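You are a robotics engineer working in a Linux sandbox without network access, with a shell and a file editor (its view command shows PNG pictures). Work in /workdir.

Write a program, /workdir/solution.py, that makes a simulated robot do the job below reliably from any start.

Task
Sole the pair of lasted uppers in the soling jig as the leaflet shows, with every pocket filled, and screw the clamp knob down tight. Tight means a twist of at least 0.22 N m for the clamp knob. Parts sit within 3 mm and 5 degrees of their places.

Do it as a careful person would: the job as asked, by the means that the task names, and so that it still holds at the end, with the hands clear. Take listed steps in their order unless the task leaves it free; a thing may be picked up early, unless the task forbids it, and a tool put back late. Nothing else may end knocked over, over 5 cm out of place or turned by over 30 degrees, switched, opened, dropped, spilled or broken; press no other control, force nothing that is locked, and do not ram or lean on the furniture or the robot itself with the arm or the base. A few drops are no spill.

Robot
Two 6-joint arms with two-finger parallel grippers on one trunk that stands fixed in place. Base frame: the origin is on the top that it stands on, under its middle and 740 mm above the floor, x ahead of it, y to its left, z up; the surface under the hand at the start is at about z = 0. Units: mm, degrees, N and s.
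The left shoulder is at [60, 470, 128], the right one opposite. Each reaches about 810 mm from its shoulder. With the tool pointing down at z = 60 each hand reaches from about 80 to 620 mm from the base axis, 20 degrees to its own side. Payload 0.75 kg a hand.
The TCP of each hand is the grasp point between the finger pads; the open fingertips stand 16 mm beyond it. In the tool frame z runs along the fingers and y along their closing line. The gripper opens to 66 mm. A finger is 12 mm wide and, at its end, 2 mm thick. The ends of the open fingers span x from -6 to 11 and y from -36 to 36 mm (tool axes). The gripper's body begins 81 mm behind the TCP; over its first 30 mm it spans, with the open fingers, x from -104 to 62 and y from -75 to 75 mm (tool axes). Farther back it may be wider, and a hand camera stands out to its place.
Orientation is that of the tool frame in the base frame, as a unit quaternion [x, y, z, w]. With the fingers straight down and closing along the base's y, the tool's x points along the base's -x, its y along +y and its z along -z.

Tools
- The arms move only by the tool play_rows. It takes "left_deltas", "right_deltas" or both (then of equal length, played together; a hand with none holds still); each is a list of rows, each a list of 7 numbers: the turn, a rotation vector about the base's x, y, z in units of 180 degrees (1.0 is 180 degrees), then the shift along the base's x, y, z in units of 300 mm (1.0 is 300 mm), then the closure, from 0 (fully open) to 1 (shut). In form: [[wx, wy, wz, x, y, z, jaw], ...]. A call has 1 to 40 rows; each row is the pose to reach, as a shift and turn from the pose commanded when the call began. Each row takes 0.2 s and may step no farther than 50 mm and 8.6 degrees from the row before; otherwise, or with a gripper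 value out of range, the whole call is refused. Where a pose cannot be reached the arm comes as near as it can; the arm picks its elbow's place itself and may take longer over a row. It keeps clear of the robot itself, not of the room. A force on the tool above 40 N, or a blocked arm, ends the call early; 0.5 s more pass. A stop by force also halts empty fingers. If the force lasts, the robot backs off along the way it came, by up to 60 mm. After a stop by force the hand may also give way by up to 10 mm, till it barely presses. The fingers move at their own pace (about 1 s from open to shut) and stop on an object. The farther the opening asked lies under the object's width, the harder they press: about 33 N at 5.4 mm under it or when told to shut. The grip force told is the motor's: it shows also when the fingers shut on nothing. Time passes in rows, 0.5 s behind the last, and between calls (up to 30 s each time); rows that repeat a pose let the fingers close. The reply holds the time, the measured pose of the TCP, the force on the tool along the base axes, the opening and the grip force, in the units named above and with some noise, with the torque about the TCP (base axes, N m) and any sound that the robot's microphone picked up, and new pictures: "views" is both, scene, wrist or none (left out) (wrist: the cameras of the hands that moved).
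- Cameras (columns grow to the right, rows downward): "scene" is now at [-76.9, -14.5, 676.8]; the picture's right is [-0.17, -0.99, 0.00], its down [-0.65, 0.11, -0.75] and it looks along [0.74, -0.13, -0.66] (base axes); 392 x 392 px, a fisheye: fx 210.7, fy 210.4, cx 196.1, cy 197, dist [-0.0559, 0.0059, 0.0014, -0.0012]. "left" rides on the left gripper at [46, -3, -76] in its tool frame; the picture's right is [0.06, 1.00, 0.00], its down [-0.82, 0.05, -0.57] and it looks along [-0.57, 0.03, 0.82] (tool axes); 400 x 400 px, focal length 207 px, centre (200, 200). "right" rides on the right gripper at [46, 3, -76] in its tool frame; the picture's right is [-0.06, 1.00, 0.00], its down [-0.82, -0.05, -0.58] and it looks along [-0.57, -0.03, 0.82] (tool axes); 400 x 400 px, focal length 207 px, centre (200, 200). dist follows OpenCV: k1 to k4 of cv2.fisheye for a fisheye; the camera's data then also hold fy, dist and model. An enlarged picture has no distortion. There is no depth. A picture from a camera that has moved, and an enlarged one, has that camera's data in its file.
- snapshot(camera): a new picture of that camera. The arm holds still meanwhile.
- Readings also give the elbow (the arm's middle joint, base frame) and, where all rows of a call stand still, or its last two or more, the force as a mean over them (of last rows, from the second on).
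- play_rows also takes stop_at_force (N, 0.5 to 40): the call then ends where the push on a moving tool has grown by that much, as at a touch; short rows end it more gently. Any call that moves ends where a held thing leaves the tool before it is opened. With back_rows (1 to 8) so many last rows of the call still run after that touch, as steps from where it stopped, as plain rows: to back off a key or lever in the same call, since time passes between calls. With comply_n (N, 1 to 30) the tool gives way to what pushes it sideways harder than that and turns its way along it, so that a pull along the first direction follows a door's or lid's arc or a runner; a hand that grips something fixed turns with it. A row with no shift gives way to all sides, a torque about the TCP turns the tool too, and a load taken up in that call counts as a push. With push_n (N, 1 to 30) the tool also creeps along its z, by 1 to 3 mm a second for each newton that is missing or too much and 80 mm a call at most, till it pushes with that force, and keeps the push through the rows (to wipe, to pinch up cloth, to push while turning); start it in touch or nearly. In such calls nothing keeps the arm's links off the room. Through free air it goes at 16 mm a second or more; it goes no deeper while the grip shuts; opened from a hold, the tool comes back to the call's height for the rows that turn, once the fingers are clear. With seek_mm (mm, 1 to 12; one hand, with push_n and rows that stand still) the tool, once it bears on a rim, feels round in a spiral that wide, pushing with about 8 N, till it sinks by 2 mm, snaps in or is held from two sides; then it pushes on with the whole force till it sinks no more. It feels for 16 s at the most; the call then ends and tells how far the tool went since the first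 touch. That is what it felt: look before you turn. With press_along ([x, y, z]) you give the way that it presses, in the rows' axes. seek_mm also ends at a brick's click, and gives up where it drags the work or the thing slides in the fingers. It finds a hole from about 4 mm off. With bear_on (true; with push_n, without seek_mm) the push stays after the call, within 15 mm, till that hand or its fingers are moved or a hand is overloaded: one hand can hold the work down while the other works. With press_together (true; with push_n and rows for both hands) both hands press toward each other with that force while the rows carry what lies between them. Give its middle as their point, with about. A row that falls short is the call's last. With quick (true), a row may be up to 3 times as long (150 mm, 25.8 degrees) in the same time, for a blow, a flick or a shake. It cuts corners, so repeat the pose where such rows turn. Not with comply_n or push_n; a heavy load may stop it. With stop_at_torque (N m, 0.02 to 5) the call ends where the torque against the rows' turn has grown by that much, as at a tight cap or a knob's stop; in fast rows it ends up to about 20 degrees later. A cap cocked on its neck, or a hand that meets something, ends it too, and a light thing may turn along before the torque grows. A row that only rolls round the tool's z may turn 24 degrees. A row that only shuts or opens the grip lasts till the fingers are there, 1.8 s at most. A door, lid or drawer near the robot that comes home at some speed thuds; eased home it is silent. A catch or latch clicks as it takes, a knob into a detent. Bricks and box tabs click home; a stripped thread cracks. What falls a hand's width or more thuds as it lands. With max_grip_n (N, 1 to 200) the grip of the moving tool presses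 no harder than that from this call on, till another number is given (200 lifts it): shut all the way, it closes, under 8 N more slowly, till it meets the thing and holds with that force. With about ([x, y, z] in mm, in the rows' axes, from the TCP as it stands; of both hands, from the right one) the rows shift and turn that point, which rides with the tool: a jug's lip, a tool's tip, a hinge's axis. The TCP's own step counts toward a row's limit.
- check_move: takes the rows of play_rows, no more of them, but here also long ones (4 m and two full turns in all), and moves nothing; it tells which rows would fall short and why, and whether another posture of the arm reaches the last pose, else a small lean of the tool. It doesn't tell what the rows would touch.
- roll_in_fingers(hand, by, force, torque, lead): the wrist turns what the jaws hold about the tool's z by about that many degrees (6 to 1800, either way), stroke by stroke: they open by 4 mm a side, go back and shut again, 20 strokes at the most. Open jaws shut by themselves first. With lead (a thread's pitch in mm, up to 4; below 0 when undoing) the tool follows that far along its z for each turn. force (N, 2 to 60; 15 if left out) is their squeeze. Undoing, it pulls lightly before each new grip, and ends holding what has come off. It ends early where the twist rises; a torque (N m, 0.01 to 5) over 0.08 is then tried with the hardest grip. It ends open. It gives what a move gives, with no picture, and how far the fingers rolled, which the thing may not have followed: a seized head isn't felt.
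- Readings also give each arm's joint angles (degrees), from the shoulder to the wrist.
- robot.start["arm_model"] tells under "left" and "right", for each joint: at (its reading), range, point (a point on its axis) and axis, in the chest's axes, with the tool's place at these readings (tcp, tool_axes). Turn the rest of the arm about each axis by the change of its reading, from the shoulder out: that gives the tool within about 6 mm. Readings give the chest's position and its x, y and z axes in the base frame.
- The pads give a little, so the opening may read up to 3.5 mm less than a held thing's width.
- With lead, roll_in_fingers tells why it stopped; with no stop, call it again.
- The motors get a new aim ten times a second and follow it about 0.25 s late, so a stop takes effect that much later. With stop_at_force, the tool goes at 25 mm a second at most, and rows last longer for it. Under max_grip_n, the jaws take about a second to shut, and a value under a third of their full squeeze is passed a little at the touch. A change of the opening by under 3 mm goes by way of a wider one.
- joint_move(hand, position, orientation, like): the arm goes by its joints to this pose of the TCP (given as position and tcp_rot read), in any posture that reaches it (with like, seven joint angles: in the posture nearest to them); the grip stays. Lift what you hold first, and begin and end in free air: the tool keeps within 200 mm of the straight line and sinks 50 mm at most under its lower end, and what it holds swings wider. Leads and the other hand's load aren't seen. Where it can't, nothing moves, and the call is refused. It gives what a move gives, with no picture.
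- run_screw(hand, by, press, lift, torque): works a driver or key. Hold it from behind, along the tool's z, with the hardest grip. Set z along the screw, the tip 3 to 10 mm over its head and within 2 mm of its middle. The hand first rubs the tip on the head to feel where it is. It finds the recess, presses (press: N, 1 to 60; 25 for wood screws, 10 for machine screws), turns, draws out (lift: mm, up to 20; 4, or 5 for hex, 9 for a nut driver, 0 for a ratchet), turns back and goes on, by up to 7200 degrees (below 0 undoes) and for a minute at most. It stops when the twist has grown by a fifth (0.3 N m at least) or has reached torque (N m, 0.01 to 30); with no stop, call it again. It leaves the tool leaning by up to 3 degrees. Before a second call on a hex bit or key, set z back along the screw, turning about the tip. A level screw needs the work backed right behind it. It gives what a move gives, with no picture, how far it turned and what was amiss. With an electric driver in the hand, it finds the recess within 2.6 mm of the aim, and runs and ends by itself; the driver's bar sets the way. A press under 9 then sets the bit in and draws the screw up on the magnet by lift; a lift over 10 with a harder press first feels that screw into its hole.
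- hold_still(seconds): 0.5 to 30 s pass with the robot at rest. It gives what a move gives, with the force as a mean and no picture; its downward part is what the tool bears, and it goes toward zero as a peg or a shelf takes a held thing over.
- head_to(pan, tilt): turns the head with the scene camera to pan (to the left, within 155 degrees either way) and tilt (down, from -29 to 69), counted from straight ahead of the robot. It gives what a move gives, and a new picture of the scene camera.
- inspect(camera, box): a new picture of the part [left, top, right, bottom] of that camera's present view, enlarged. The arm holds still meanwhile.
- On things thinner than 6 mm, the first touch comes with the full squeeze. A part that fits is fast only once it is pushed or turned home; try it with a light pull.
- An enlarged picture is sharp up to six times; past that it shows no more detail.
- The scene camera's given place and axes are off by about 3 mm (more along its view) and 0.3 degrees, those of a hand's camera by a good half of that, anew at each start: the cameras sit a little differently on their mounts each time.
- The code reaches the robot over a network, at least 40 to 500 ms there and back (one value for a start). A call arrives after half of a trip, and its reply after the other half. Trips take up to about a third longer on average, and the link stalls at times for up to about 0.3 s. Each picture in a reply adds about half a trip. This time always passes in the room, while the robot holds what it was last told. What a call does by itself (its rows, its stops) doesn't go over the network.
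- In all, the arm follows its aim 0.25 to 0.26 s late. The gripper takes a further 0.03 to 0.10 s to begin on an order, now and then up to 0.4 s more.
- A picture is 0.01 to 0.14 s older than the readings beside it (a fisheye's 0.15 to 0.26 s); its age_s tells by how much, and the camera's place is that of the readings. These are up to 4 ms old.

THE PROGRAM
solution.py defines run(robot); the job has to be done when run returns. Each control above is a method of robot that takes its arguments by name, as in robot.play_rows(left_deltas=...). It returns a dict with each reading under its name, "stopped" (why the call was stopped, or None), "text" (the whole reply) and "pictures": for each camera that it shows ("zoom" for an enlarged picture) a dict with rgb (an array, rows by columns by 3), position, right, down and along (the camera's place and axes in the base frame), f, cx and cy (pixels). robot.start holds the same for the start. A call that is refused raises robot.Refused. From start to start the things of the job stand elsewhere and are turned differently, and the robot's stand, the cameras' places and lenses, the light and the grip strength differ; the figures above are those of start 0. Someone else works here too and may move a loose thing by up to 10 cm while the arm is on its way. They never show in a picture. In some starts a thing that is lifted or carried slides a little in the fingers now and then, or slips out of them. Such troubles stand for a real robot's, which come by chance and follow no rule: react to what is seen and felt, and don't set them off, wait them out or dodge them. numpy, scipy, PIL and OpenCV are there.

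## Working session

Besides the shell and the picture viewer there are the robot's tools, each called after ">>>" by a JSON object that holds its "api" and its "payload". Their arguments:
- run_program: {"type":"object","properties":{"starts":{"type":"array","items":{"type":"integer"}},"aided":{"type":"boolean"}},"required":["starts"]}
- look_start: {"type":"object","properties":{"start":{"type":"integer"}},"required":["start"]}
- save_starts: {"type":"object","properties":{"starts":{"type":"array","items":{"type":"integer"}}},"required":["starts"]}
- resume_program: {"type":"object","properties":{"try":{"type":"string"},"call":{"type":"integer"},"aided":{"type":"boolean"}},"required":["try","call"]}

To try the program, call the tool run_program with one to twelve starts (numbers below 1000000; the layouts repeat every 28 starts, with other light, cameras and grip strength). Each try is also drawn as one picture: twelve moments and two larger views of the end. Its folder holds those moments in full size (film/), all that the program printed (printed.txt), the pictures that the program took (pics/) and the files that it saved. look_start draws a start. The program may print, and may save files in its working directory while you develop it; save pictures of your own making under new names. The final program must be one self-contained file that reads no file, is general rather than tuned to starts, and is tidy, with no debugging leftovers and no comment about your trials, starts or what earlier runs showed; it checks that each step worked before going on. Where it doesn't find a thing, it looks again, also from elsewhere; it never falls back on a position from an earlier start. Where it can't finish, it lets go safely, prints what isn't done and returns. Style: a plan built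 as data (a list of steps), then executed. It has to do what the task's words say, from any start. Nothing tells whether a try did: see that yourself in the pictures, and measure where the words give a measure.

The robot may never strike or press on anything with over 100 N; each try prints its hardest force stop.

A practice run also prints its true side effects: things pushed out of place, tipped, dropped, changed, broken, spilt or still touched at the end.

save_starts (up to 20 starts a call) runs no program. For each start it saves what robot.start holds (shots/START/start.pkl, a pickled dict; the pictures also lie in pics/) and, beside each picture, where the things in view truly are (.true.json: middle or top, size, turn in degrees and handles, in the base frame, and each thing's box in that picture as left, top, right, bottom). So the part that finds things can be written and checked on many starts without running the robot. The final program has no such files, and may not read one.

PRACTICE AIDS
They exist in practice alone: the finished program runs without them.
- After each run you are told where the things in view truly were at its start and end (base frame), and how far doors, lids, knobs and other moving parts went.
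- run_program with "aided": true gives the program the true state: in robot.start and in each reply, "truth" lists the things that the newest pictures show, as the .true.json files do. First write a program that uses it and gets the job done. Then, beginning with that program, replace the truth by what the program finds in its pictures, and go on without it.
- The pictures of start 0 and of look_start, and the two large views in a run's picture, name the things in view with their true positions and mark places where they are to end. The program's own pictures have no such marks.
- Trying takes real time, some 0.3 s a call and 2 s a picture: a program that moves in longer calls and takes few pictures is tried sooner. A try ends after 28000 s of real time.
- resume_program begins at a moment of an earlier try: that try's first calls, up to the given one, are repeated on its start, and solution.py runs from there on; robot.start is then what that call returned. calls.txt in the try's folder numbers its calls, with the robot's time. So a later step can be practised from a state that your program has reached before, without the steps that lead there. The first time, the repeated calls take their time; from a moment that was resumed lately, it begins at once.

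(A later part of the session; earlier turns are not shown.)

View /tmp/m.png

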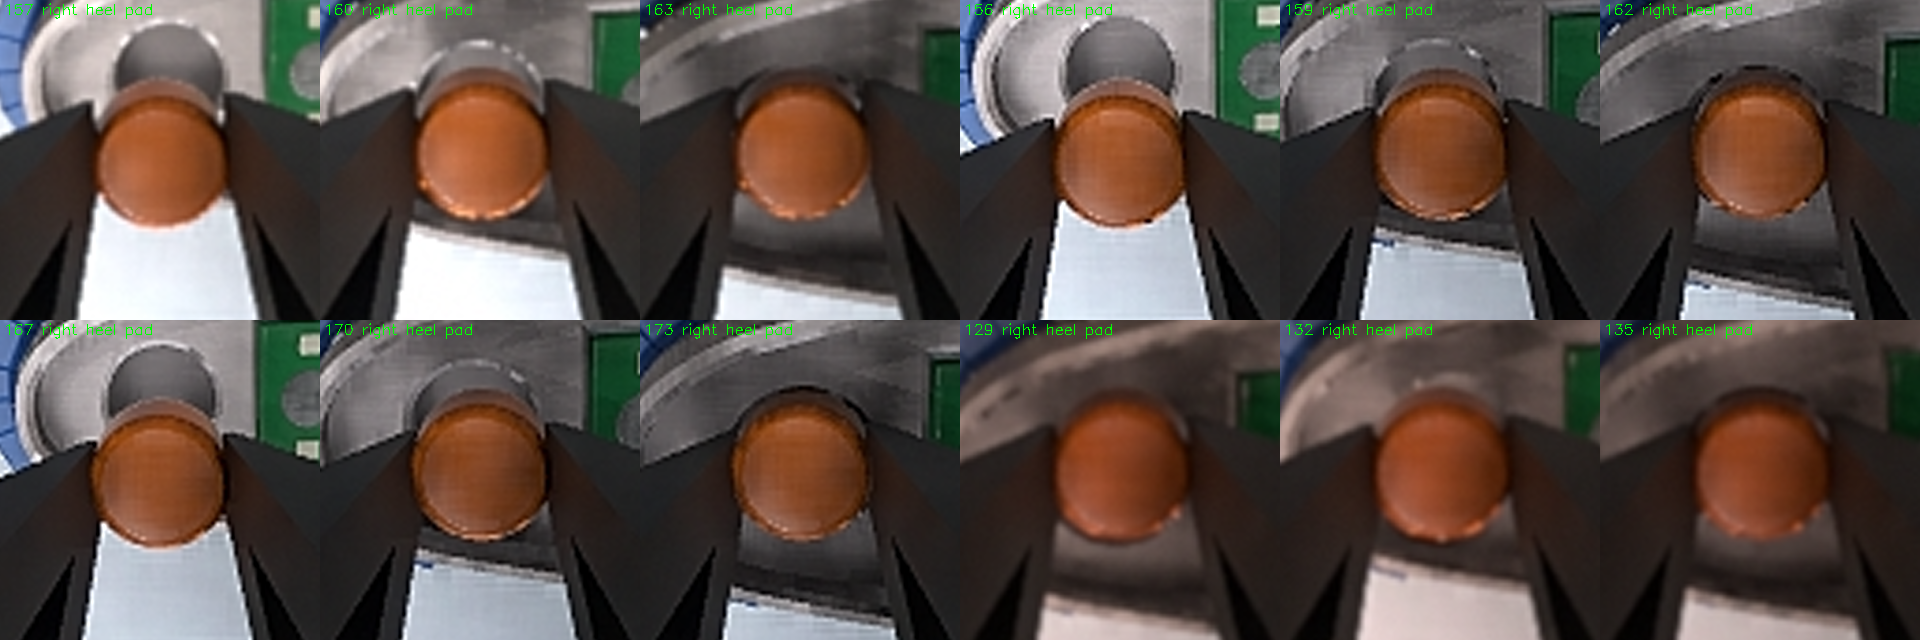

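```bash
cd /workdir && ls && wc -l src/*.py && cat src/c_arm.py
```

```text
L.py
R.py
S.py
a.py
armobs.pkl
dev.py
ed.py
explib.py
jigobs.pkl
jigobs2.pkl
kin.py
knob_cases.pkl
lay
m_arm.py
m_bel.py
m_blk.py
m_c.py
m_c2.py
m_cams.py
m_cap.py
m_chk.py
m_chk2.py
m_chk3.py
m_far.py
m_finger.py
m_flush.py
m_fric.py
m_jig.py
m_jig2.py
m_jig3.py
m_knob.py
m_knob2.py
m_leaf.py
m_leaf2.py
m_mid.py
m_miss.py
m_mos.py
m_mount.py
m_one.py
m_one2.py
m_out.py
m_out2.py
m_own.py
m_pad.py
m_pad2.py
m_pad3.py
m_parts.py
m_plan.py
m_ref.py
m_rest.py
m_seat.py
m_st.py
m_stiff.py
m_sur.py
m_sur2.py
m_tap.py
m_tilt.py
m_tilt2.py
m_tilt3.py
m_up2.py
m_up3.py
m_upper.py
m_wall.py
m_wall2.py
m_z.py
mk.py
model_bar.pkl
model_cap.pkl
model_knob.pkl
model_light.pkl
model_midsole.pkl
model_outsole.pkl
model_outsole2.pkl
model_outsole3.pkl
model_pad.pkl
model_shank.pkl
model_upper.pkl
model_upper2.pkl
mont.py
partviews.pkl
pics
runs
shots
solution.py
src
src_021
src_023
src_028
src_032
src_034
start0
t_cal.py
t_col.py
t_dev.py
t_fine.py
t_fric.py
t_prec.py
t_sur.py
x_bar.py
x_chk.py
x_knob.py
x_lag.py
x_pad.py
x_press.py
x_shank.py
x_tap.py
  132 src/a_geo.py
  310 src/b_fit.py
  259 src/c_arm.py
  210 src/d_shapes.py
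  310 src/e_scene.py
  161 src/f_plan.py
  539 src/g_job.py
 1921 total


# ---------------------------------------------------------------- the arms

SIDES = {'left': 1, 'right': -1}
DOWN = turn('y', 180)
FULL_GAP = 66.0
CAMERA_MOUNT = {'left': twist([46.78, -2.82, -75.81, -28.09, -26.41, 83.66]),
                'right': twist([46.60, 2.91, -76.05, -26.84, -28.53, 90.24])}


def closure_for(gap):
    return float(np.clip(1 - gap / FULL_GAP, 0, 1))


class Trouble(Exception):
    """A step did not go as it should."""


class Arm:
    """One arm: its kinematics, the estimate of its errors, and moves that make up for joint friction."""

    UPPER_ARM, BEND, FOREARM, HAND = 305.85, 11.23, 300.0, 199.8
    SAG = np.array([0.0, 0.175, 0.13, 0.6, 0.4, 0.0])
    FRICTION = np.array([0.11, 1.12, 0.25, 0.14, 0.15, 0.17])
    ERROR_SPREAD = [1.5, 1.0, 1.0, 4.0, 4.0, 4.0, 9.0, 5.0, 5.0, 0.5, 0.5, 0.3, 0.06, 0.06, 0.4, 0.4]
    MOUNT_SPREAD = [1.2, 1.2, 3.0, 0.2, 0.2, 0.2]
    DRIFT_SPREAD = [0.4, 0.4, 0.4, 0.08, 0.08, 0.08]

    def __init__(self, robot, side, belief):
        self.robot, self.side, self.belief = robot, side, belief
        model = robot.start['arm_model'][side]
        self.shoulder = np.array(model['point'][1]) + np.round(robot.start['chest position'])
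        self.sense = np.array([-1, 1, 1, -1, 1, -1.0]) if model['axis'][0][2] < 0 else np.ones(6)
        self.limits = np.array(model['range'])[[0, 1, 3, 4, 5, 6]]
        self.groups = [side + ' errors', side + ' drift', side + ' mount']
        for group, spread in zip(self.groups, (self.ERROR_SPREAD, self.DRIFT_SPREAD, self.MOUNT_SPREAD)):
            belief.reset(group, spread)
        self.heading, self.bias = np.zeros(6), np.zeros(6)
        self.closure, self.synced = 0.0, False
        self.read(robot.start)
        self.aim = self.last_look = self.joints
        self.told_mount = inv(self.forward(self.joints)) @ View(robot.start['pictures'][side]).given

    # kinematics

    def frames(self, joints):
        """The elbow, the wrist and the tool, without errors."""
        q = joints * self.sense
        waist = pose(self.shoulder) @ turn('z', q[0])
        elbow = waist @ turn('y', q[1] + self.BEND) @ shift(z=self.UPPER_ARM)
        wrist = elbow @ turn('y', q[2] - self.BEND) @ shift(z=self.FOREARM) @ turn('z', q[3])
        return elbow, wrist, wrist @ turn('y', q[4]) @ turn('z', q[5]) @ shift(z=self.HAND)

    def forward(self, joints):
        return self.frames(joints)[2]

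    def inverse(self, T):
        wrist = T[:3, 3] - T[:3, 2] * self.HAND - self.shoulder
        far, a, b = norm(wrist), self.UPPER_ARM, self.FOREARM
        if not 60 < far < a + b - 0.5:
            return None
        waist = np.degrees(np.arctan2(wrist[1], wrist[0]))
        slope = np.degrees(np.arctan2(norm(wrist[:2]), wrist[2]))
        upper = slope - np.degrees(np.arccos((a * a + far * far - b * b) / (2 * a * far)))
        fore = slope + np.degrees(np.arccos((b * b + far * far - a * a) / (2 * b * far)))
        M = (turn('z', waist) @ turn('y', fore)).T[:3, :3] @ T[:3, :3]
        hand = np.degrees([np.arctan2(M[1, 2], M[0, 2]), np.arccos(np.clip(M[2, 2], -1, 1)), np.arctan2(M[2, 1], -M[2, 0])])
        return np.r_[waist, upper - self.BEND, fore - upper + self.BEND, hand] * self.sense

    def gravity(self, joints):
        """Roughly the torque (N m) that the arm's weight puts on each joint."""
        elbow, wrist, tool = self.frames(joints)
        e, w = elbow[:3, 3], wrist[:3, 3]
        hand = w + 80 * tool[:3, 2]
        levers = [0.52 * (e - self.shoulder) + 0.7 * ((e + w) / 2 - self.shoulder) + 0.9 * (hand - self.shoulder),
                  0.35 * (w - e) + 0.9 * (hand - e), 0.9 * (hand - w), 0.9 * (hand - w)]
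        axes = [elbow[:3, 1], elbow[:3, 1], wrist[:3, 2], wrist[:3, 1]]
        torques = [9.81e-3 * (lever[0] * axis[1] - lever[1] * axis[0]) for lever, axis in zip(levers, axes)]
        return np.r_[0, torques, 0] * self.sense

    def _errors(self, joints, values):
        errors = values[self.groups[0]]
        offsets = errors[:6] + np.r_[0, errors[12:], 0] * self.gravity(joints)
        return offsets, pose(self.shoulder) @ twist(errors[6:12]) @ pose(-self.shoulder), twist(values[self.groups[1]])

    def pose(self, values=None, joints=None):
        """Where the tool truly is, as far as known."""
        joints = self.joints if joints is None else joints
        offsets, base, drift = self._errors(joints, values or self.belief)
        return base @ self.forward(joints + offsets) @ drift

    def mount(self, values=None):
        return CAMERA_MOUNT[self.side] @ twist((values or self.belief)[self.groups[2]])

    def solve(self, T):
        """The joint readings that truly put the tool at T, or None."""
        _, base, drift = self._errors(self.joints, self.belief)
        joints = self.inverse(inv(base) @ T @ inv(drift))
        return None if joints is None else joints - self._errors(joints, self.belief)[0]

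    def slack(self, joints):
        """How many degrees these joints keep from their limits and from a straight elbow or wrist."""
        if joints is None:
            return -99.0
        inside = np.minimum(joints - self.limits[:, 0], self.limits[:, 1] - joints).min()
        return min(inside - 4, joints[2] - self.BEND - 10, joints[4] - 10, 100 - abs(joints[3]))

    # readings

    def read(self, reply):
        side = self.side
        joints = np.array(reply[side + '_joint angles'])[[0, 1, 3, 4, 5, 6]]
        told = pose(reply[side + '_position'], Rotation.from_quat(reply[side + '_tcp_rot']).as_matrix())
        weights = 1 / np.array([0.12, 0.12, 0.12, 0.1, 0.1, 0.1])
        miss = [untwist(inv(told) @ self.forward(joints + step)) * weights for step in np.vstack([np.zeros(6), np.eye(6) * 0.1])]
        J = (np.array(miss[1:]) - miss[0]).T / 0.1
        self.joints = joints - np.linalg.solve(J.T @ J + np.eye(6) / 0.05 ** 2, J.T @ miss[0])
        self.gap, self.grip = reply[side + '_finger_gap'], reply[side + '_finger_force']
        self.force = np.array(reply.get(side + '_mean force', reply[side + '_wrist_force']))
        self.twist = -np.dot(reply[side + '_torque'], told[:3, 2])
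        self.reply = reply

    # moves

    def _aims(self, path):
        """What to command so that the joints follow this path in spite of sag and friction."""
        before, aims = self.joints, []
        for joints in path:
            moving = np.abs(joints - before) > 0.12
            self.heading = np.where(moving, np.sign(joints - before), self.heading)
            before = np.where(moving, joints, before)
            aims.append(joints - self._lag(joints))
        return aims

    def _lag(self, joints):
        return self.SAG * self.gravity(joints) - self.FRICTION * self.heading + self.bias

    def _steps(self, before, aim):
        """Joint aims from before (left out) to aim, close enough together for rows."""
        step = untwist(inv(self.forward(before)) @ self.forward(aim))
        if norm(step[:3]) < 48 and norm(step[3:]) < 8.3 and np.abs(aim - before).max() < 30:
            return [aim]
        return self._steps(before, (before + aim) / 2) + self._steps((before + aim) / 2, aim)

    def _rows(self, aims, closure):
        start, spin, rows = self.forward(self.aim), np.zeros(3), []
        for T in map(self.forward, aims):
            short = untwist(T @ inv(start))[3:]
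            spin = min(short, short - 360 * unit(short), key=lambda turned: norm(turned - spin))
            rows.append([*(spin / 180), *((T - start)[:3, 3] / 300), closure])
        return {self.side + '_deltas': np.array(rows).tolist()}

    def barred(self, T, gap):
        """Whether the robot keeps the tool from coming down to T, or a little beyond, as too near to its own body."""
        for post, far in ((self.shoulder[:2], 235), (np.zeros(2), 150)):
            if norm(post - T[:2, 3]) < far:
                descent = [self.solve(shift(*(3 * unit(post - T[:2, 3])), z) @ T) for z in (90, 45, 15, -3)]
                if any(joints is None for joints in descent):
                    return True
                path = [*np.linspace(self.joints, descent[0], 7)[1:], *descent[1:]]
                answer = self.robot.check_move(**self._rows([joints - self._lag(joints) for joints in path], closure_for(gap)))
                return bool(re.search(r'fall short: row [\d, ]*[6-9]', answer['text']))
        return False

    def send(self, aims, **options):
        """Play joint aims as rows."""
        aims = [step for before, aim in zip([self.aim] + aims, aims) for step in self._steps(before, aim)]
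        for first in range(0, len(aims), 40):
            chunk = aims[first:first + 40]
            self.read(self.robot.play_rows(**self._rows(chunk, self.closure), **options))
            self.aim = chunk[-1]
            behind = norm((self.forward(self.joints) - self.forward(self.aim))[:3, 3])
            if self.reply['stopped'] or behind > 45 or 'out of reach' in self.reply['text']:
                self.aim, self.synced = self.joints, False
                raise Trouble('the move ended early: ' + str(self.reply['stopped'] or 'the arm fell short'))

    def follow(self, path, learn=True, **options):
        """Go through these joint readings."""
        self.send(self._aims(path), **options)
        if learn:
            self.bias += np.clip(0.5 * (self.joints - self.aim - self._lag(self.joints)), -0.3, 0.3)

    def jump(self, joints):
        """Go by the joints, in free air; this also makes the commanded pose known."""
        aim = self._aims([joints])[0]
        T = self.forward(aim)
        like = np.insert(aim, 2, 0.0).tolist()
        self.read(self.robot.joint_move(hand=self.side, position=T[:3, 3].tolist(), like=like,
                                        orientation=Rotation.from_matrix(T[:3, :3]).as_quat().tolist()))
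        self.aim, self.synced = aim, True

    def line(self, goal, step=25.0, start=None):
        """The joints along the straight way to a true pose."""
        start = self.pose() if start is None else start
        way, spin = goal[:3, 3] - start[:3, 3], untwist(goal @ inv(start))[3:]
        count = int(max(norm(way) / step, norm(spin) / 6)) + 1
        shares = np.arange(1, count + 1) / count
        path = [self.solve(pose(start[:3, 3] + s * way, (twist([0, 0, 0, *(s * spin)]) @ start)[:3, :3])) for s in shares]
        if min(map(self.slack, path)) < -4:
            raise Trouble('the pose is out of reach')
        return path

    def go(self, goal, step=25.0, **options):
        self.follow(self.line(goal, step), **options)

    def come_down(self, goal, across, upright=1.6):
        """Sink slowly to a true pose. Friction spoils short moves back, so a miss is made good from above."""
        for tries_left in (3, 2, 1, 0):
            self.go(goal, 4.0)
            miss = self.pose()[:3, 3] - goal[:3, 3]
            astray = norm(miss[:2]) > across or miss[2] < -upright
            if not tries_left or not astray and miss[2] < upright:
                break
            if astray:
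                self.go(shift(z=9) @ goal, 5.0, learn=False)

    def wiggle_in(self, above, inside, home, radius, push):
        """Sink from above to home while the waist and the wrist sway the tool in small circles, widest till inside.

        Then press down by so many mm of command, and ease off again.
        """
        lead, sinking, rest = self.line(above, 3.0), self.line(inside, 0.8 / radius, above), self.line(home, 1.5, inside)
        path = np.array(lead + sinking + rest + rest[-1:])
        here = self.forward(sinking[0])[:2, 3]
        J = np.array([self.forward(sinking[0] + step)[:2, 3] - here for step in 0.1 * np.eye(6)]).T / 0.1
        free_joints = np.diag([1, 0, 0, 0.3, 1, 0])
        sway = free_joints @ J.T @ inv(J @ free_joints @ J.T)
        for k in range(len(sinking) + len(rest) - 1):
            size, phase = min(1.0, (k + 1) / 4) if k < len(sinking) else 0.5, k * 2 * np.pi / 6
            path[len(lead) + k] += size * (radius * sway @ [np.cos(phase), np.sin(phase)] + np.eye(6)[5] * 0.7 * np.sin(0.7 * phase))
        aims = self._aims(path)
        inward = 0.26 * unit(self.shoulder[:2] - home[:2, 3])
        down = self.solve(shift(*inward, -1) @ home) - rest[-1]
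        self.send([*aims, *(aims[-1] + down * push * share for share in (0.5, 1, 1, 1, 0.5, 0) if push)])

    def roll(self, degrees, pace, **options):
        """Turn the last joint alone, clockwise as seen along the tool."""
        count = int(abs(degrees) / pace + 0.99)
        self.send([self.aim + np.eye(6)[5] * self.sense * degrees * (k + 1) / count for k in range(count)], **options)

    def set_gap(self, gap):
        self.closure = closure_for(gap)
        self.send([self.aim])

    # pictures

    def view(self):
        """A picture of the hand's camera."""
        view = View(self.robot.snapshot(camera=self.side)['pictures'][self.side])
        joints = self.inverse(view.given @ inv(self.told_mount))
        if joints is not None and np.abs(wrap(joints - self.joints)).max() < 1:
            self.joints = self.joints + wrap(joints - self.joints)
        self.belief.fade(self.groups[1], np.exp(-norm(self.joints - self.last_look) / 40), self.DRIFT_SPREAD)
        self.last_look = self.joints
        return view

    def camera(self, values=None):
        return self.pose(values) @ self.mount(values)
```

```bash
cd /workdir && sed -n 1,700p src/g_job.py
```

```text
# ---------------------------------------------------------------- the job

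Step = namedtuple('Step', 'action name side kind base seat entry', defaults=[None] * 5)
"""Put a part of a kind on the base at the seat (in the base's frame); it is guided over the last entry mm."""


def soling_plan():
    def pocket(side, centre):
        return shift(centre[0], centre[1] * SIDES[side], MIDSOLE_BED - POCKET_DEPTH)

    def place(side, name, *details):
        return Step('place', f'{side} {name}', side, *details)

    steps = [Step('prepare', 'finding the things')]
    steps += [place(side, 'outsole', OUTSOLE[side], 'jig', shift(2.6, 62 * sign, PLATE_TOP), 6) for side, sign in SIDES.items()]
    steps += [place(side, 'midsole', MIDSOLE[side], f'{side} outsole', shift(z=OUTSOLE_FLOOR), 6) for side in SIDES]
    steps += [place(side, kind.name, kind, f'{side} midsole', pocket(side, centre), POCKET_DEPTH)
              for kind, centre in ((SHANK, SHANK_POCKET), (LIGHT, LIGHT_POCKET)) for side in SIDES]
    steps += [place(side, f'{where} pad', PAD, f'{side} midsole', pocket(side, centre), POCKET_DEPTH)
              for side in SIDES for where, centre in zip(('heel', 'outer', 'inner'), ROUND_POCKETS)]
    steps += [place(side, 'upper', UPPER[side], f'{side} midsole', shift(z=MIDSOLE_BED), 6) for side in SIDES]
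    steps += [place(side, 'cap', CAP, f'{side} upper', shift(NECK[0], NECK[1] * sign, CAP_SEAT), NECK_TOP - CAP_SEAT)
              for side, sign in SIDES.items()]
    steps += [Step('place', 'press bar', None, BAR, 'jig', flat(STUD_X, 0, BAR_SEAT, 90), STUD_TOP - BAR_SEAT),
              Step('place', 'clamp knob', None, KNOB, 'jig', shift(STUD_X, 0, THREAD_START), STUD_TOP - THREAD_START),
              Step('tighten', 'tightening', base='clamp knob'),
              Step('check_clamp', 'checking the clamp', base='clamp knob'),
              Step('clear_hands', 'clearing the hands')]
    return steps


PLAN = soling_plan()
PROBES = (0, 0, 1.5, -1.5, 0, 2.5, -2.5, 0)  # offsets along the camera's line of sight, where it judges worst
STROKE, PITCH, TIGHT = 300.0, 1.25, 0.42  # the twist that counts as tight leaves room for the wrist's friction
VANTAGES = ((0, 10, -40), (80, 15, -100), (-60, 22, -60), (-140, 22, -50), (30, 25, -30), (-100, 12, -60), (120, 22, -70),
            (-30, 28, -90), (0, 5, 0), (90, 5, 0), (-90, 5, 0), (180, 5, 0))  # the left hand's yaw, lean and the lean's bearing


def sinks(step):
    """Whether the part goes wholly into a pocket, where the fingertips cannot follow it."""
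    return step.entry == step.kind.height


def proud(part, seat):
    """How far the highest point of a part's lower edge stands above its seat."""
    return carry(inv(seat) @ part.pose(), at_height(part.kind.blocks[0][0], 0))[:, 2].max()


def likeness(part, before, after):
    """How alike the near top edge of a held part shows in two pictures; it moves far if the part swings in the fingers."""
    way = unit(inv(part.local())[:2, 0])
    edge = [*(way * ((part.kind.blocks[0][0] @ way).max() - 0.5)), part.kind.height - 0.3]
    centre = before.pixels(carry(inv(part.parent.mount()) @ part.local(), [edge]))[0] + [0, 2]

    def slopes(view, half):
        grid = np.stack(np.meshgrid(np.arange(-10, 11), np.arange(-half, half + 1)), 2)
        return np.diff(np.log(view.colours(centre + grid) + 10), axis=0)

    return cv2.matchTemplate(slopes(after, 5), slopes(before, 4), cv2.TM_CCOEFF_NORMED).max()


class Job:
    """Carries out the steps of the plan."""

    def __init__(self, robot):
        self.robot, self.belief = robot, Belief()
        self.arms = [Arm(robot, side, self.belief) for side in SIDES]
        self.scene = Scene(robot, self.belief, [step.kind for step in PLAN if step.kind])
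        self.placed, self.failed_holds = {'jig': self.scene.jig}, set()

    # getting about

    def held(self, arm):
        return next((part for part in self.scene.parts if part.known and part.parent is arm), None)

    @staticmethod
    def rest(arm):
        return arm.solve(shift(230, 560 * SIDES[arm.side], 330) @ DOWN)

    def park(self, arm):
        if norm(arm.joints - self.rest(arm)) > 10:
            self.drive(arm, self.rest(arm))

    def drive(self, arm, joints):
        part = self.held(arm)
        points = hand_points(max(arm.gap, FULL_GAP * (1 - arm.closure)))
        if part:
            points = np.vstack([points, carry(part.local(), part.kind.skin)])
        arm.follow(route(arm, self.scene.ground(part), points, joints))

    @staticmethod
    def rise(arm, height):
        """Go straight up; after a stop, this also makes the commanded pose known again."""
        T = arm.pose()
        stages = [raised(arm, T, T[2, 3] + height * share) for share in np.linspace(0.2, 1, 5)]
        arm.follow([joints for joints in stages if joints is not None] or [arm.joints], learn=arm.synced)
        if not arm.synced:
            arm.jump(arm.joints)

    def travel(self, arm, T, gap=None):
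        """Go to T, or as near as the arm reaches, with the other arm out of the way; the fingers go to the gap meanwhile."""
        if gap is not None:
            arm.closure = closure_for(gap)
        for other in self.arms:
            if other is not arm:
                self.park(other)
        joints = raised(arm, T, 0)
        if joints is None:
            raise Trouble('the pose is out of reach')
        self.drive(arm, joints)

    # finding things

    def vantages(self, arm, point, distance):
        """Tool poses, with room all round, from which the hand's camera looks at a point in various ways."""
        sign, ground = SIDES[arm.side], self.scene.ground()
        for yaw, lean, bearing in VANTAGES:
            R = turn('z', sign * bearing) @ turn('y', -lean) @ turn('z', sign * (yaw - bearing)) @ DOWN
            eye = point - distance * carry(R, [-0.2, 0, 0.98])
            T = shift(*(eye - carry(R, arm.mount()[:3, 3]))) @ R
            if arm.slack(arm.solve(T)) >= 0 and ground.room(carry(shift(z=-20) @ T, hand_points(FULL_GAP))) >= 15 and not arm.barred(T, FULL_GAP):
                yield T

    def nearest_first(self, point):
        return sorted(self.arms, key=lambda arm: norm(arm.shoulder - point))

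    def prepare(self, step):
        scene = self.scene
        for arm in self.arms:
            arm.jump(self.rest(arm))
        views = scene.tiles()
        scene.find_fixtures(views)
        scene.find_parts(views, scene.head_camera, ['head'])
        for arm in self.arms:
            self.calibrate(arm)
        self.search()

    def survey(self):
        """Find the loose parts anew; those that lie elsewhere than before may have fallen, and need a closer look."""
        scene = self.scene
        lying_about = [part for part in scene.loose() if not part.known or part.parent is None]
        before = [(part.kind, part.middle()) for part in lying_about if part.known and not part.unsure]
        for part in lying_about:
            part.known = False
        scene.find_parts(scene.tiles(), scene.head_camera, ['head'])
        self.search()
        for part in lying_about:
            part.unsure = part.known and (part.middle()[2] > 1 or all(
                norm(part.middle() - middle) > 10 for kind, middle in before if kind is part.kind))

    def search(self):
        """Look with the hands' cameras for the parts that the head does not see."""
        scene = self.scene
        corners = [carry(scene.leaflet.pose(), [110, y, 0]) for y in (-260, 260)]
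        others = [np.array([x, y * sign, 0]) for x, y in ((420, 500), (380, 260), (120, 200)) for sign in (-1, 1)]
        for point in corners + [carry(scene.jig.pose(), [0, y, 20]) for y in (-60, 60)] + others:
            if not scene.missing():
                break
            arm = self.nearest_first(point)[0]
            for T in islice(self.vantages(arm, point, 330), 1):
                self.travel(arm, T, FULL_GAP)
                self.find_by_hand(arm)

    def find_by_hand(self, arm):
        self.scene.find_parts([arm.view()], lambda view, values: arm.camera(values), arm.groups)

    def examine(self, part):
        """Look from several sides at a part that may lie aslant, on something, or otherwise than the head saw it."""
        ground, point = self.scene.ground(part), part.middle()
        part.put(part.pose() if part.parent else ground.resting(part.kind, levelled(part.pose())), free(4, 6))
        for arm, T in islice(((arm, T) for arm in self.nearest_first(point) for T in self.vantages(arm, point, 210)), 3):
            self.travel(arm, T, FULL_GAP)
            try:
                self.observe(arm, [part], search=20)
            except Trouble:
                part.known = False
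                self.find_by_hand(arm)
                if not part.known:
                    raise
                part.loosen(free(2, 4))
        in_the_open = ground.room(carry(levelled(part.pose()), part.kind.feet + [0, 0, 0.5])) >= 2
        if in_the_open or part.middle()[2] < 2.5 and tilt_of(part.pose()) < 200 / part.kind.length:
            part.put(levelled(part.pose()), lying(1, 1))
        part.unsure = False

    def calibrate(self, arm):
        """Learn the arm's errors from looks at the jig in various postures."""
        jig, count = self.scene.jig, 0
        for T in self.vantages(arm, carry(jig.pose(), [0, 10 * SIDES[arm.side], 10]), 330):
            self.travel(arm, T)
            view = arm.view()
            if not count:
                self.fit_mount(arm, view)
            rolls = [{(arm.groups[0], 5): roll} for roll in ((0,) if count else (-5, 0, 5))]
            fit = self.scene.look(arm, view, [jig], 24 if count else 40, rolls, (10, 5, 3, 2), near=0)
            if fit.score[jig] > 0.5:
                self.belief.accept(fit)
                count += 1
            if count == 5:
                break
        if count < 2:
            raise Trouble(f'the {arm.side} hand does not see the jig')

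    def fit_mount(self, arm, view):
        def layout_from(values):
            return [(view, FINGERS[s], inv(arm.mount(values)) @ shift(y=s * arm.gap / 2), True) for s in (-1, 1)]

        depths = [{(arm.groups[2], 2): z} for z in (-6, -3, 0, 3, 6)]
        self.belief.accept(self.belief.fit(arm.groups[2:], layout_from, guesses=depths))

    def observe(self, arm, focus, search=0, least=0.4):
        """Look at these things with the hand's camera and take in what is seen."""
        view, fits = arm.view(), []
        for reach in sorted({search, 10, 30}):
            fits.append(self.scene.look(arm, view, focus, reach))
            if fits[-1].score[focus[0]] > 0.72:
                break
        fit = max(fits, key=lambda fit: fit.score[focus[0]] - fit.surprise / 100)
        if fit.score[focus[0]] < least:
            raise Trouble(f'the {focus[0].kind.name} is not where it should be')
        self.belief.accept(fit)
        return view

    def step_back(self, arm):
        """Move the hand so that its camera sees aslant what lies below the fingers."""
        T, ground = arm.pose(), self.scene.ground()
        back = unit(T[:3, 0] * [1, 1, 0])
        for way, lift in ((60, 0), (60, 25), (35, 0)):
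            goal = shift(*(way * back)) @ shift(z=lift) @ T
            if arm.slack(arm.solve(goal)) >= 0 and ground.room(carry(goal, hand_points(FULL_GAP))) >= 8:
                return self.travel(arm, goal, FULL_GAP)

    # picking and placing

    def candidates(self, step):
        """The loose parts that suit a step. One that has fallen on something comes first; else each side keeps to its own."""
        parts = [part for part in self.scene.loose(step.kind) if part.known]
        if not parts:
            raise Trouble(f'no {step.kind.name} is in sight')
        for part in parts:
            if part.unsure:
                self.examine(part)
        count = sum(other.kind is step.kind and other.side == step.side and other.name not in self.placed for other in PLAN)
        perched = [part for part in parts if part.middle()[2] > 2.5]
        return perched or sorted(parts, key=lambda part: -SIDES.get(step.side, 0) * part.pose()[1, 3])[:count]

    def choose(self, step):
        """The part for a step, how to move it, and a spot on the table if it has to be set down on the way."""
        target = shift(z=step.entry + 0.6 - step.kind.grips[0].tips if sinks(step) else 0) @ self.placed[step.base].pose() @ step.seat
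        holds = [(arm, grasp) for arm, grasp in product(self.arms, grasps(step.kind)) if (arm, id(grasp)) not in self.failed_holds]
        exact = [(arm, grasp) for arm, grasp in holds if grasp.cost < ROUGH]
        options = []
        for part in self.candidates(step):
            ground = self.scene.ground(part)
            places = stations(exact, ground, step.kind, target, step.entry + 6)
            choice = next(permitted(pairings(stations(exact, ground, step.kind, part.pose()), places)), NO_CHOICE)
            options.append((choice.cost, part, choice, None))
            if choice.cost > 14:
                cost, first_leg, spot = relay(holds, ground, part, places)
                options.append((max(14, cost - 4), part, first_leg, spot))
            if choice.cost < 6:
                break
        cost, *best = min(options, key=lambda option: option[0])
        if cost == np.inf:
            self.rake(best[0])
            raise Trouble(f'no grip fitted the {step.kind.name} where it lay')
        return best

    def rake(self, part):
        """Draw a part over the table, out into the open, if there is a way."""
        for _, arm, tool, gap, way in islice(rakes(self.arms, self.scene.ground(part), part), 1):
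            tool = shift(*-part.middle()) @ tool
            self.travel(arm, shift(*part.middle() + [0, 0, part.kind.height + 50]) @ tool, gap)
            part.loosen(lying(3, 3))
            self.observe(arm, [part], search=20)
            tool = shift(*part.middle()) @ tool
            arm.come_down(shift(z=15) @ tool, 2, 3)
            arm.go(tool, 3, learn=False)
            arm.go(shift(*way) @ tool, 5, learn=False)
            arm.go(shift(*0.9 * way + [0, 0, 25]) @ tool, 8, learn=False)

    def pick(self, part, choice):
        arm, grasp, kind = choice.arm, choice.grasp, part.kind

        def goal(height):
            return part.pose() @ shift(z=height) @ turn('z', choice.turn) @ grasp.tool

        room = self.scene.ground(part).room(carry(goal(0), hand_points(grasp.width + 5)))
        above = kind.height + 7 - carry(grasp.tool, hand_points(grasp.width + 12))[:, 2].min()
        self.travel(arm, goal(above + 60), grasp.width + 5 + np.clip(room - 1, 0, 7))
        part.loosen(lying(3, 3))
        part.unsure = True
        self.observe(arm, [part], search=20)
        self.failed_holds.add((arm, id(grasp)))
        arm.go(goal(above))
        part.loosen(lying(1, 1))
        self.observe(arm, [part])
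        if norm((arm.pose() - goal(above))[:2, 3]) > 1.5:
            arm.come_down(goal(above - 2), 2, 4)
        arm.come_down(goal(0.5), 2.5)
        if (arm.pose() - goal(0.5))[2, 3] > 5:
            raise Trouble(f'the fingers do not get down round the {kind.name}')
        arm.set_gap(0)
        if not grasp.width - 4.5 < arm.gap < grasp.width + 4:
            raise Trouble(f'the fingers did not close on the {kind.name}')
        found, pivot = inv(arm.pose()) @ part.pose() @ turn('z', choice.turn), grasp.tool @ shift(*FINGERTIP.mean(0))
        miss = untwist(inv(pivot) @ grasp.tool @ found @ pivot) * [1, 0, 1, 0.5, 1, 0]
        about = 0.2 if kind.round else np.clip(kind.length / 60, 0.7, 2)
        part.put(inv(grasp.tool) @ pivot @ twist(miss) @ inv(pivot), [1.2, 0.7, 1.2, about, about, about], arm, pivot)
        part.width, part.unsure = grasp.width, False
        self.failed_holds.clear()
        arm.go(shift(z=25) @ arm.pose(), 8)

    def lay_down(self, part, spot):
        """Set a held part on the table, and let go."""
        arm = part.parent
        goal = spot @ inv(part.local())
        self.travel(arm, shift(z=30) @ goal)
        arm.go(shift(z=-4) @ goal, 4, learn=False)
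        arm.set_gap(part.width + 9)
        part.put(spot, lying(2, 2))
        self.rise(arm, 45)

    def insert(self, part, choice, step):
        """Work a held part into its seat, and let go. A part that sinks goes in gently, till the fingertips meet the rim."""
        arm, base, entry = choice.arm, self.placed[step.base], step.entry
        seat = step.seat @ turn('z', choice.place_turn)

        def goal(height):
            return shift(z=height) @ base.pose() @ seat @ inv(part.local())

        def observe(slide):
            part.loosen(free(slide, 0 if part.kind.round else slide * part.kind.length / 100))
            return self.observe(arm, [part, base])

        self.travel(arm, goal(entry + 30))
        if base is not self.scene.jig:
            base.loosen(lying(0.3, 0.3))
        observe(1.0)
        lead, views = np.zeros(3), []
        for attempt, probe in enumerate(PROBES):
            arm.go(goal(entry + 7), 8)
            views.append(observe(0.5))
            stop = entry - carry(inv(part.local()), FINGERTIP)[:, 2].min()
            heights, push = ((entry + 2, stop + 0.2, stop - 1.3), 0) if sinks(step) else ((entry + 2, entry - 6, -2.5), 4)
            aside = unit(arm.pose()[:3, 0] * [1, 1, 0]) * (0 if sinks(step) else probe)
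            arm.wiggle_in(*(shift(*lead + aside) @ goal(height) for height in heights), min(1.6 + 0.2 * attempt, 2.2), push)
            view = observe(0.0 if sinks(step) else 0.5)
            miss = (part.pose() - base.pose() @ seat)[:3, 3] - aside
            print('   miss', untwist(inv(base.pose() @ seat) @ part.pose()).round(1), 'proud', round(miss[2] - stop if sinks(step) else proud(part, base.pose() @ seat), 1), 'stop', round(stop, 1), arm.force, 'like', round(likeness(part, views[0], view), 2) if sinks(step) else '')
            if not sinks(step):
                if proud(part, base.pose() @ seat) < min(0.52 + 0.06 * attempt, 0.72) * entry:
                    break
            elif likeness(part, views[0], view) < 0.27:
                raise Trouble(f'the {part.kind.name} has swung in the fingers')
            elif miss[2] < min(stop + 1.8, entry - max(2.5 - 0.5 * attempt, 1.5)) and norm(miss[:2]) < 2.2:
                break
            lead -= [*np.clip(0.5 * miss[:2], -1.5, 1.5), 0.8 * (attempt < 4 and norm(miss[:2]) < 1.2)]
        else:
            raise Trouble(f'the {part.kind.name} does not go into its place')
        arm.set_gap(part.width + 5)
        part.put(seat, [0.6, 0.6, 2.5, 2, 2, 1.5], base)
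        part.unsure = True

    def check_by_touch(self, part, choice):
        """Press a part down into its pocket with the fingertips, which must then be level with the pocket's rim."""
        arm, base, kind = choice.arm, part.parent, part.kind

        def goal(height):
            return base.pose() @ part.before @ shift(z=kind.height - kind.grips[0].tips + height) @ choice.grasp.tool

        arm.go(goal(14), 6)
        arm.set_gap(1)
        for attempt in range(3):
            arm.wiggle_in(goal(7), goal(2), goal(-2.5), 1.0 + 0.6 * attempt, 3 + attempt)
            height = carry(inv(base.pose() @ part.before) @ arm.pose(), FINGERTIP)[:, 2].min() - kind.height
            print('   touch', round(height, 1), arm.force)
            arm.go(goal(20), 8)
            if -5 < height < 2.0:
                return
        raise Trouble(f'the {kind.name} is not flush with its pocket')

    def check_by_sight(self, part, choice, step):
        arm = choice.arm
        self.rise(arm, 30)
        self.step_back(arm)
        self.observe(arm, [part], least=0.3)
        print('   rests', self.belief[part.name].round(1), round(proud(part, part.parent.pose() @ part.before), 1))
        if proud(part, part.parent.pose() @ part.before) > max(4.0, 0.3 * step.entry):
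            raise Trouble(f'the {part.kind.name} is not down in its place')

    def place(self, step):
        part, choice, spot = self.choose(step)
        if spot is not None:
            self.pick(part, choice)
            self.lay_down(part, spot @ turn('z', choice.place_turn))
            part, choice, spot = self.choose(step)
            if spot is not None:
                raise Trouble(f'the {step.kind.name} still lies awkwardly')
        self.pick(part, choice)
        self.insert(part, choice, step)
        if sinks(step):
            self.check_by_touch(part, choice)
        else:
            self.check_by_sight(part, choice, step)
        part.put(part.before @ twist(self.belief[part.name] * [1, 1, 0, 0, 0, 1]), [0.4, 0.4, 0.2, 0.1, 0.1, 0.3], part.parent)
        part.done, self.placed[step.name] = True, part

    # tightening

    def wrench(self, knob):
        """The arm and the tool's pose, in the knob's frame, from which the last joint has a long stroke about its axis."""
        for lean in range(9):
            for arm in self.nearest_first(knob.middle()):
                way = carry(inv(knob.pose()), arm.shoulder)
                tool = shift(z=11) @ turn('z', np.degrees(np.arctan2(way[1], way[0]))) @ turn('y', lean) @ DOWN @ shift(z=-14)
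                if min(arm.slack(arm.solve(shift(z=z) @ knob.pose() @ tool @ turn('z', 90))) for z in (0, 10)) >= 2:
                    roll = arm.solve(knob.pose() @ tool)[5] * arm.sense[5]
                    return arm, tool @ turn('z', -STROKE / 2 - roll)
        raise Trouble('the knob is out of reach')

    def bar_askew(self, arm):
        """By how many degrees the hand's camera sees the bar turned out of its place."""
        bar = self.placed['press bar']
        bar.loosen([0.3, 0.3, 0, 0, 0, 8])
        self.belief.accept(self.scene.look(arm, arm.view(), [bar], guesses=[{(bar.name, 5): yaw} for yaw in range(-21, 22, 7)]))
        print('   bar', round(wrap(yaw_of(bar.local()) - 90, 180), 1), bar.local()[:3, 3].round(1))
        return wrap(yaw_of(bar.local()) - 90, 180)

    def turn_bar(self, degrees):
        """Take hold of the bar beside the knob, and turn it about the stud."""
        bar = self.placed['press bar']
        choice = next(permitted(stations(product(self.arms, grasps(BAR)), self.scene.ground(bar), BAR, bar.pose())), None)
        if choice:
            arm = choice.arm
            self.travel(arm, shift(z=30) @ choice.tool, choice.grasp.width + 14)
            arm.come_down(shift(z=2) @ choice.tool, 2)
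            arm.set_gap(0)
            arm.go(bar.pose() @ turn('z', degrees) @ inv(bar.pose()) @ arm.pose(), 2)
            arm.set_gap(choice.grasp.width + 14)
            self.rise(arm, 40)

    def stroke(self, arm, knob, tool):
        """Grip the knob, turn it as far as the wrist goes, and let go; whether it has got tight."""
        arm.come_down(knob.pose() @ tool, 1.5, 2)
        arm.set_gap(0)
        if not knob.width - 4.5 < arm.gap < knob.width + 2.5 or carry(inv(knob.pose()) @ arm.pose(), FINGERTIP)[:, 2].min() < 3:
            raise Trouble('the fingers did not close well on the knob')
        first, tight = arm.joints[5], False
        try:
            arm.roll(STROKE, 6, stop_at_torque=0.12)
        except Trouble:
            for _ in range(60):
                if arm.twist > TIGHT or arm.joints[5] * arm.sense[5] > 168:
                    break
                arm.roll(3, 1.5)
                print(f'   tw {abs(arm.joints[5] - first):.1f} lag {abs(arm.aim[5] - arm.joints[5]):.1f} {arm.twist:.2f} gap {arm.gap}')
            tight = arm.twist > TIGHT
        print('   stroke', round(abs(arm.joints[5] - first)), round(arm.twist, 2), (arm.pose()[:3, 3] - knob.pose()[:3, 3]).round(1), knob.pose()[2, 3].round(1))
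        knob.before = shift(z=-PITCH * abs(arm.joints[5] - first) / 360) @ knob.before
        arm.set_gap(knob.width + 12)
        if not arm.synced:
            self.rise(arm, 30)
        return tight

    def tighten(self, step):
        knob = self.placed[step.base]
        arm, tool = self.wrench(knob)
        print('  wrench', arm.side, np.degrees(np.arccos(-tool[2, 2])))
        self.travel(arm, shift(z=22) @ knob.pose() @ tool, knob.width + 12)
        for _ in range(14):
            knob.loosen([0, 0, 0.5, 0, 0, 0])
            self.observe(arm, [knob], least=0.3)
            askew = self.bar_askew(arm)
            if abs(askew) > 3.5:
                self.turn_bar(-askew)
                raise Trouble('the bar had turned')
            if self.stroke(arm, knob, tool):
                return
            arm.follow(between(arm, arm.joints, arm.solve(shift(z=9) @ knob.pose() @ tool)), learn=False)
        raise Trouble('the knob does not get tight')

    def check_clamp(self, step):
        knob = self.placed[step.base]
        arm, tool = self.wrench(knob)
        self.travel(arm, shift(z=30) @ knob.pose() @ tool, FULL_GAP)
        self.step_back(arm)
        knob.loosen([0, 0, 2, 0, 0, 0])
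        self.observe(arm, [knob], least=0.3)
        print('   tight', knob.pose()[2, 3].round(1))
        if knob.local()[2, 3] > BAR_SEAT + BAR.height + 3.5 or abs(self.bar_askew(arm)) > 5:
            raise Trouble('the knob and the bar do not sit right')

    # when something goes wrong

    def empty_hand(self, arm):
        """Get a hand empty and up in free air, from whatever state."""
        part = self.held(arm)
        if part and arm.gap < part.width - 5:
            part.known, part = False, None
        if not part and arm.closure == 1:
            arm.set_gap(arm.gap + 8)
        if arm.pose()[2, 3] < 200 or not arm.synced:
            self.rise(arm, 45)
        if part:
            ground, points = self.scene.ground(part), hand_points(part.width + 9)
            spots = [spot @ turn('z', t) for spot in free_spots(ground, part.kind, (220, 0.5 * arm.shoulder[1])) for t in part.kind.turns]
            self.lay_down(part, min(spots, key=lambda spot: station_cost(arm, ground, points, spot @ inv(part.local()), 30)))

    def clear_hands(self, step=None):
        for arm in self.arms:
            self.empty_hand(arm)
        for arm in self.arms:
            self.park(arm)

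    def carry_out(self, step):
        """Do a step; after a mishap, take stock and begin it again."""
        for attempt in range(8):
            try:
                if attempt and self.scene.leaflet.known:
                    self.clear_hands()
                    self.survey()
                getattr(self, step.action)(step)
                return True
            except (Trouble, self.robot.Refused) as trouble:
                print(f'{step.name}: {trouble}')
        return False


def run(robot):
    job = Job(robot)
    for number, step in enumerate(PLAN):
        if not job.carry_out(step):
            print('Not done:', ', '.join(step.name for step in PLAN[number:-1]))
            if job.scene.leaflet.known:
                job.carry_out(PLAN[-1])
            return
```

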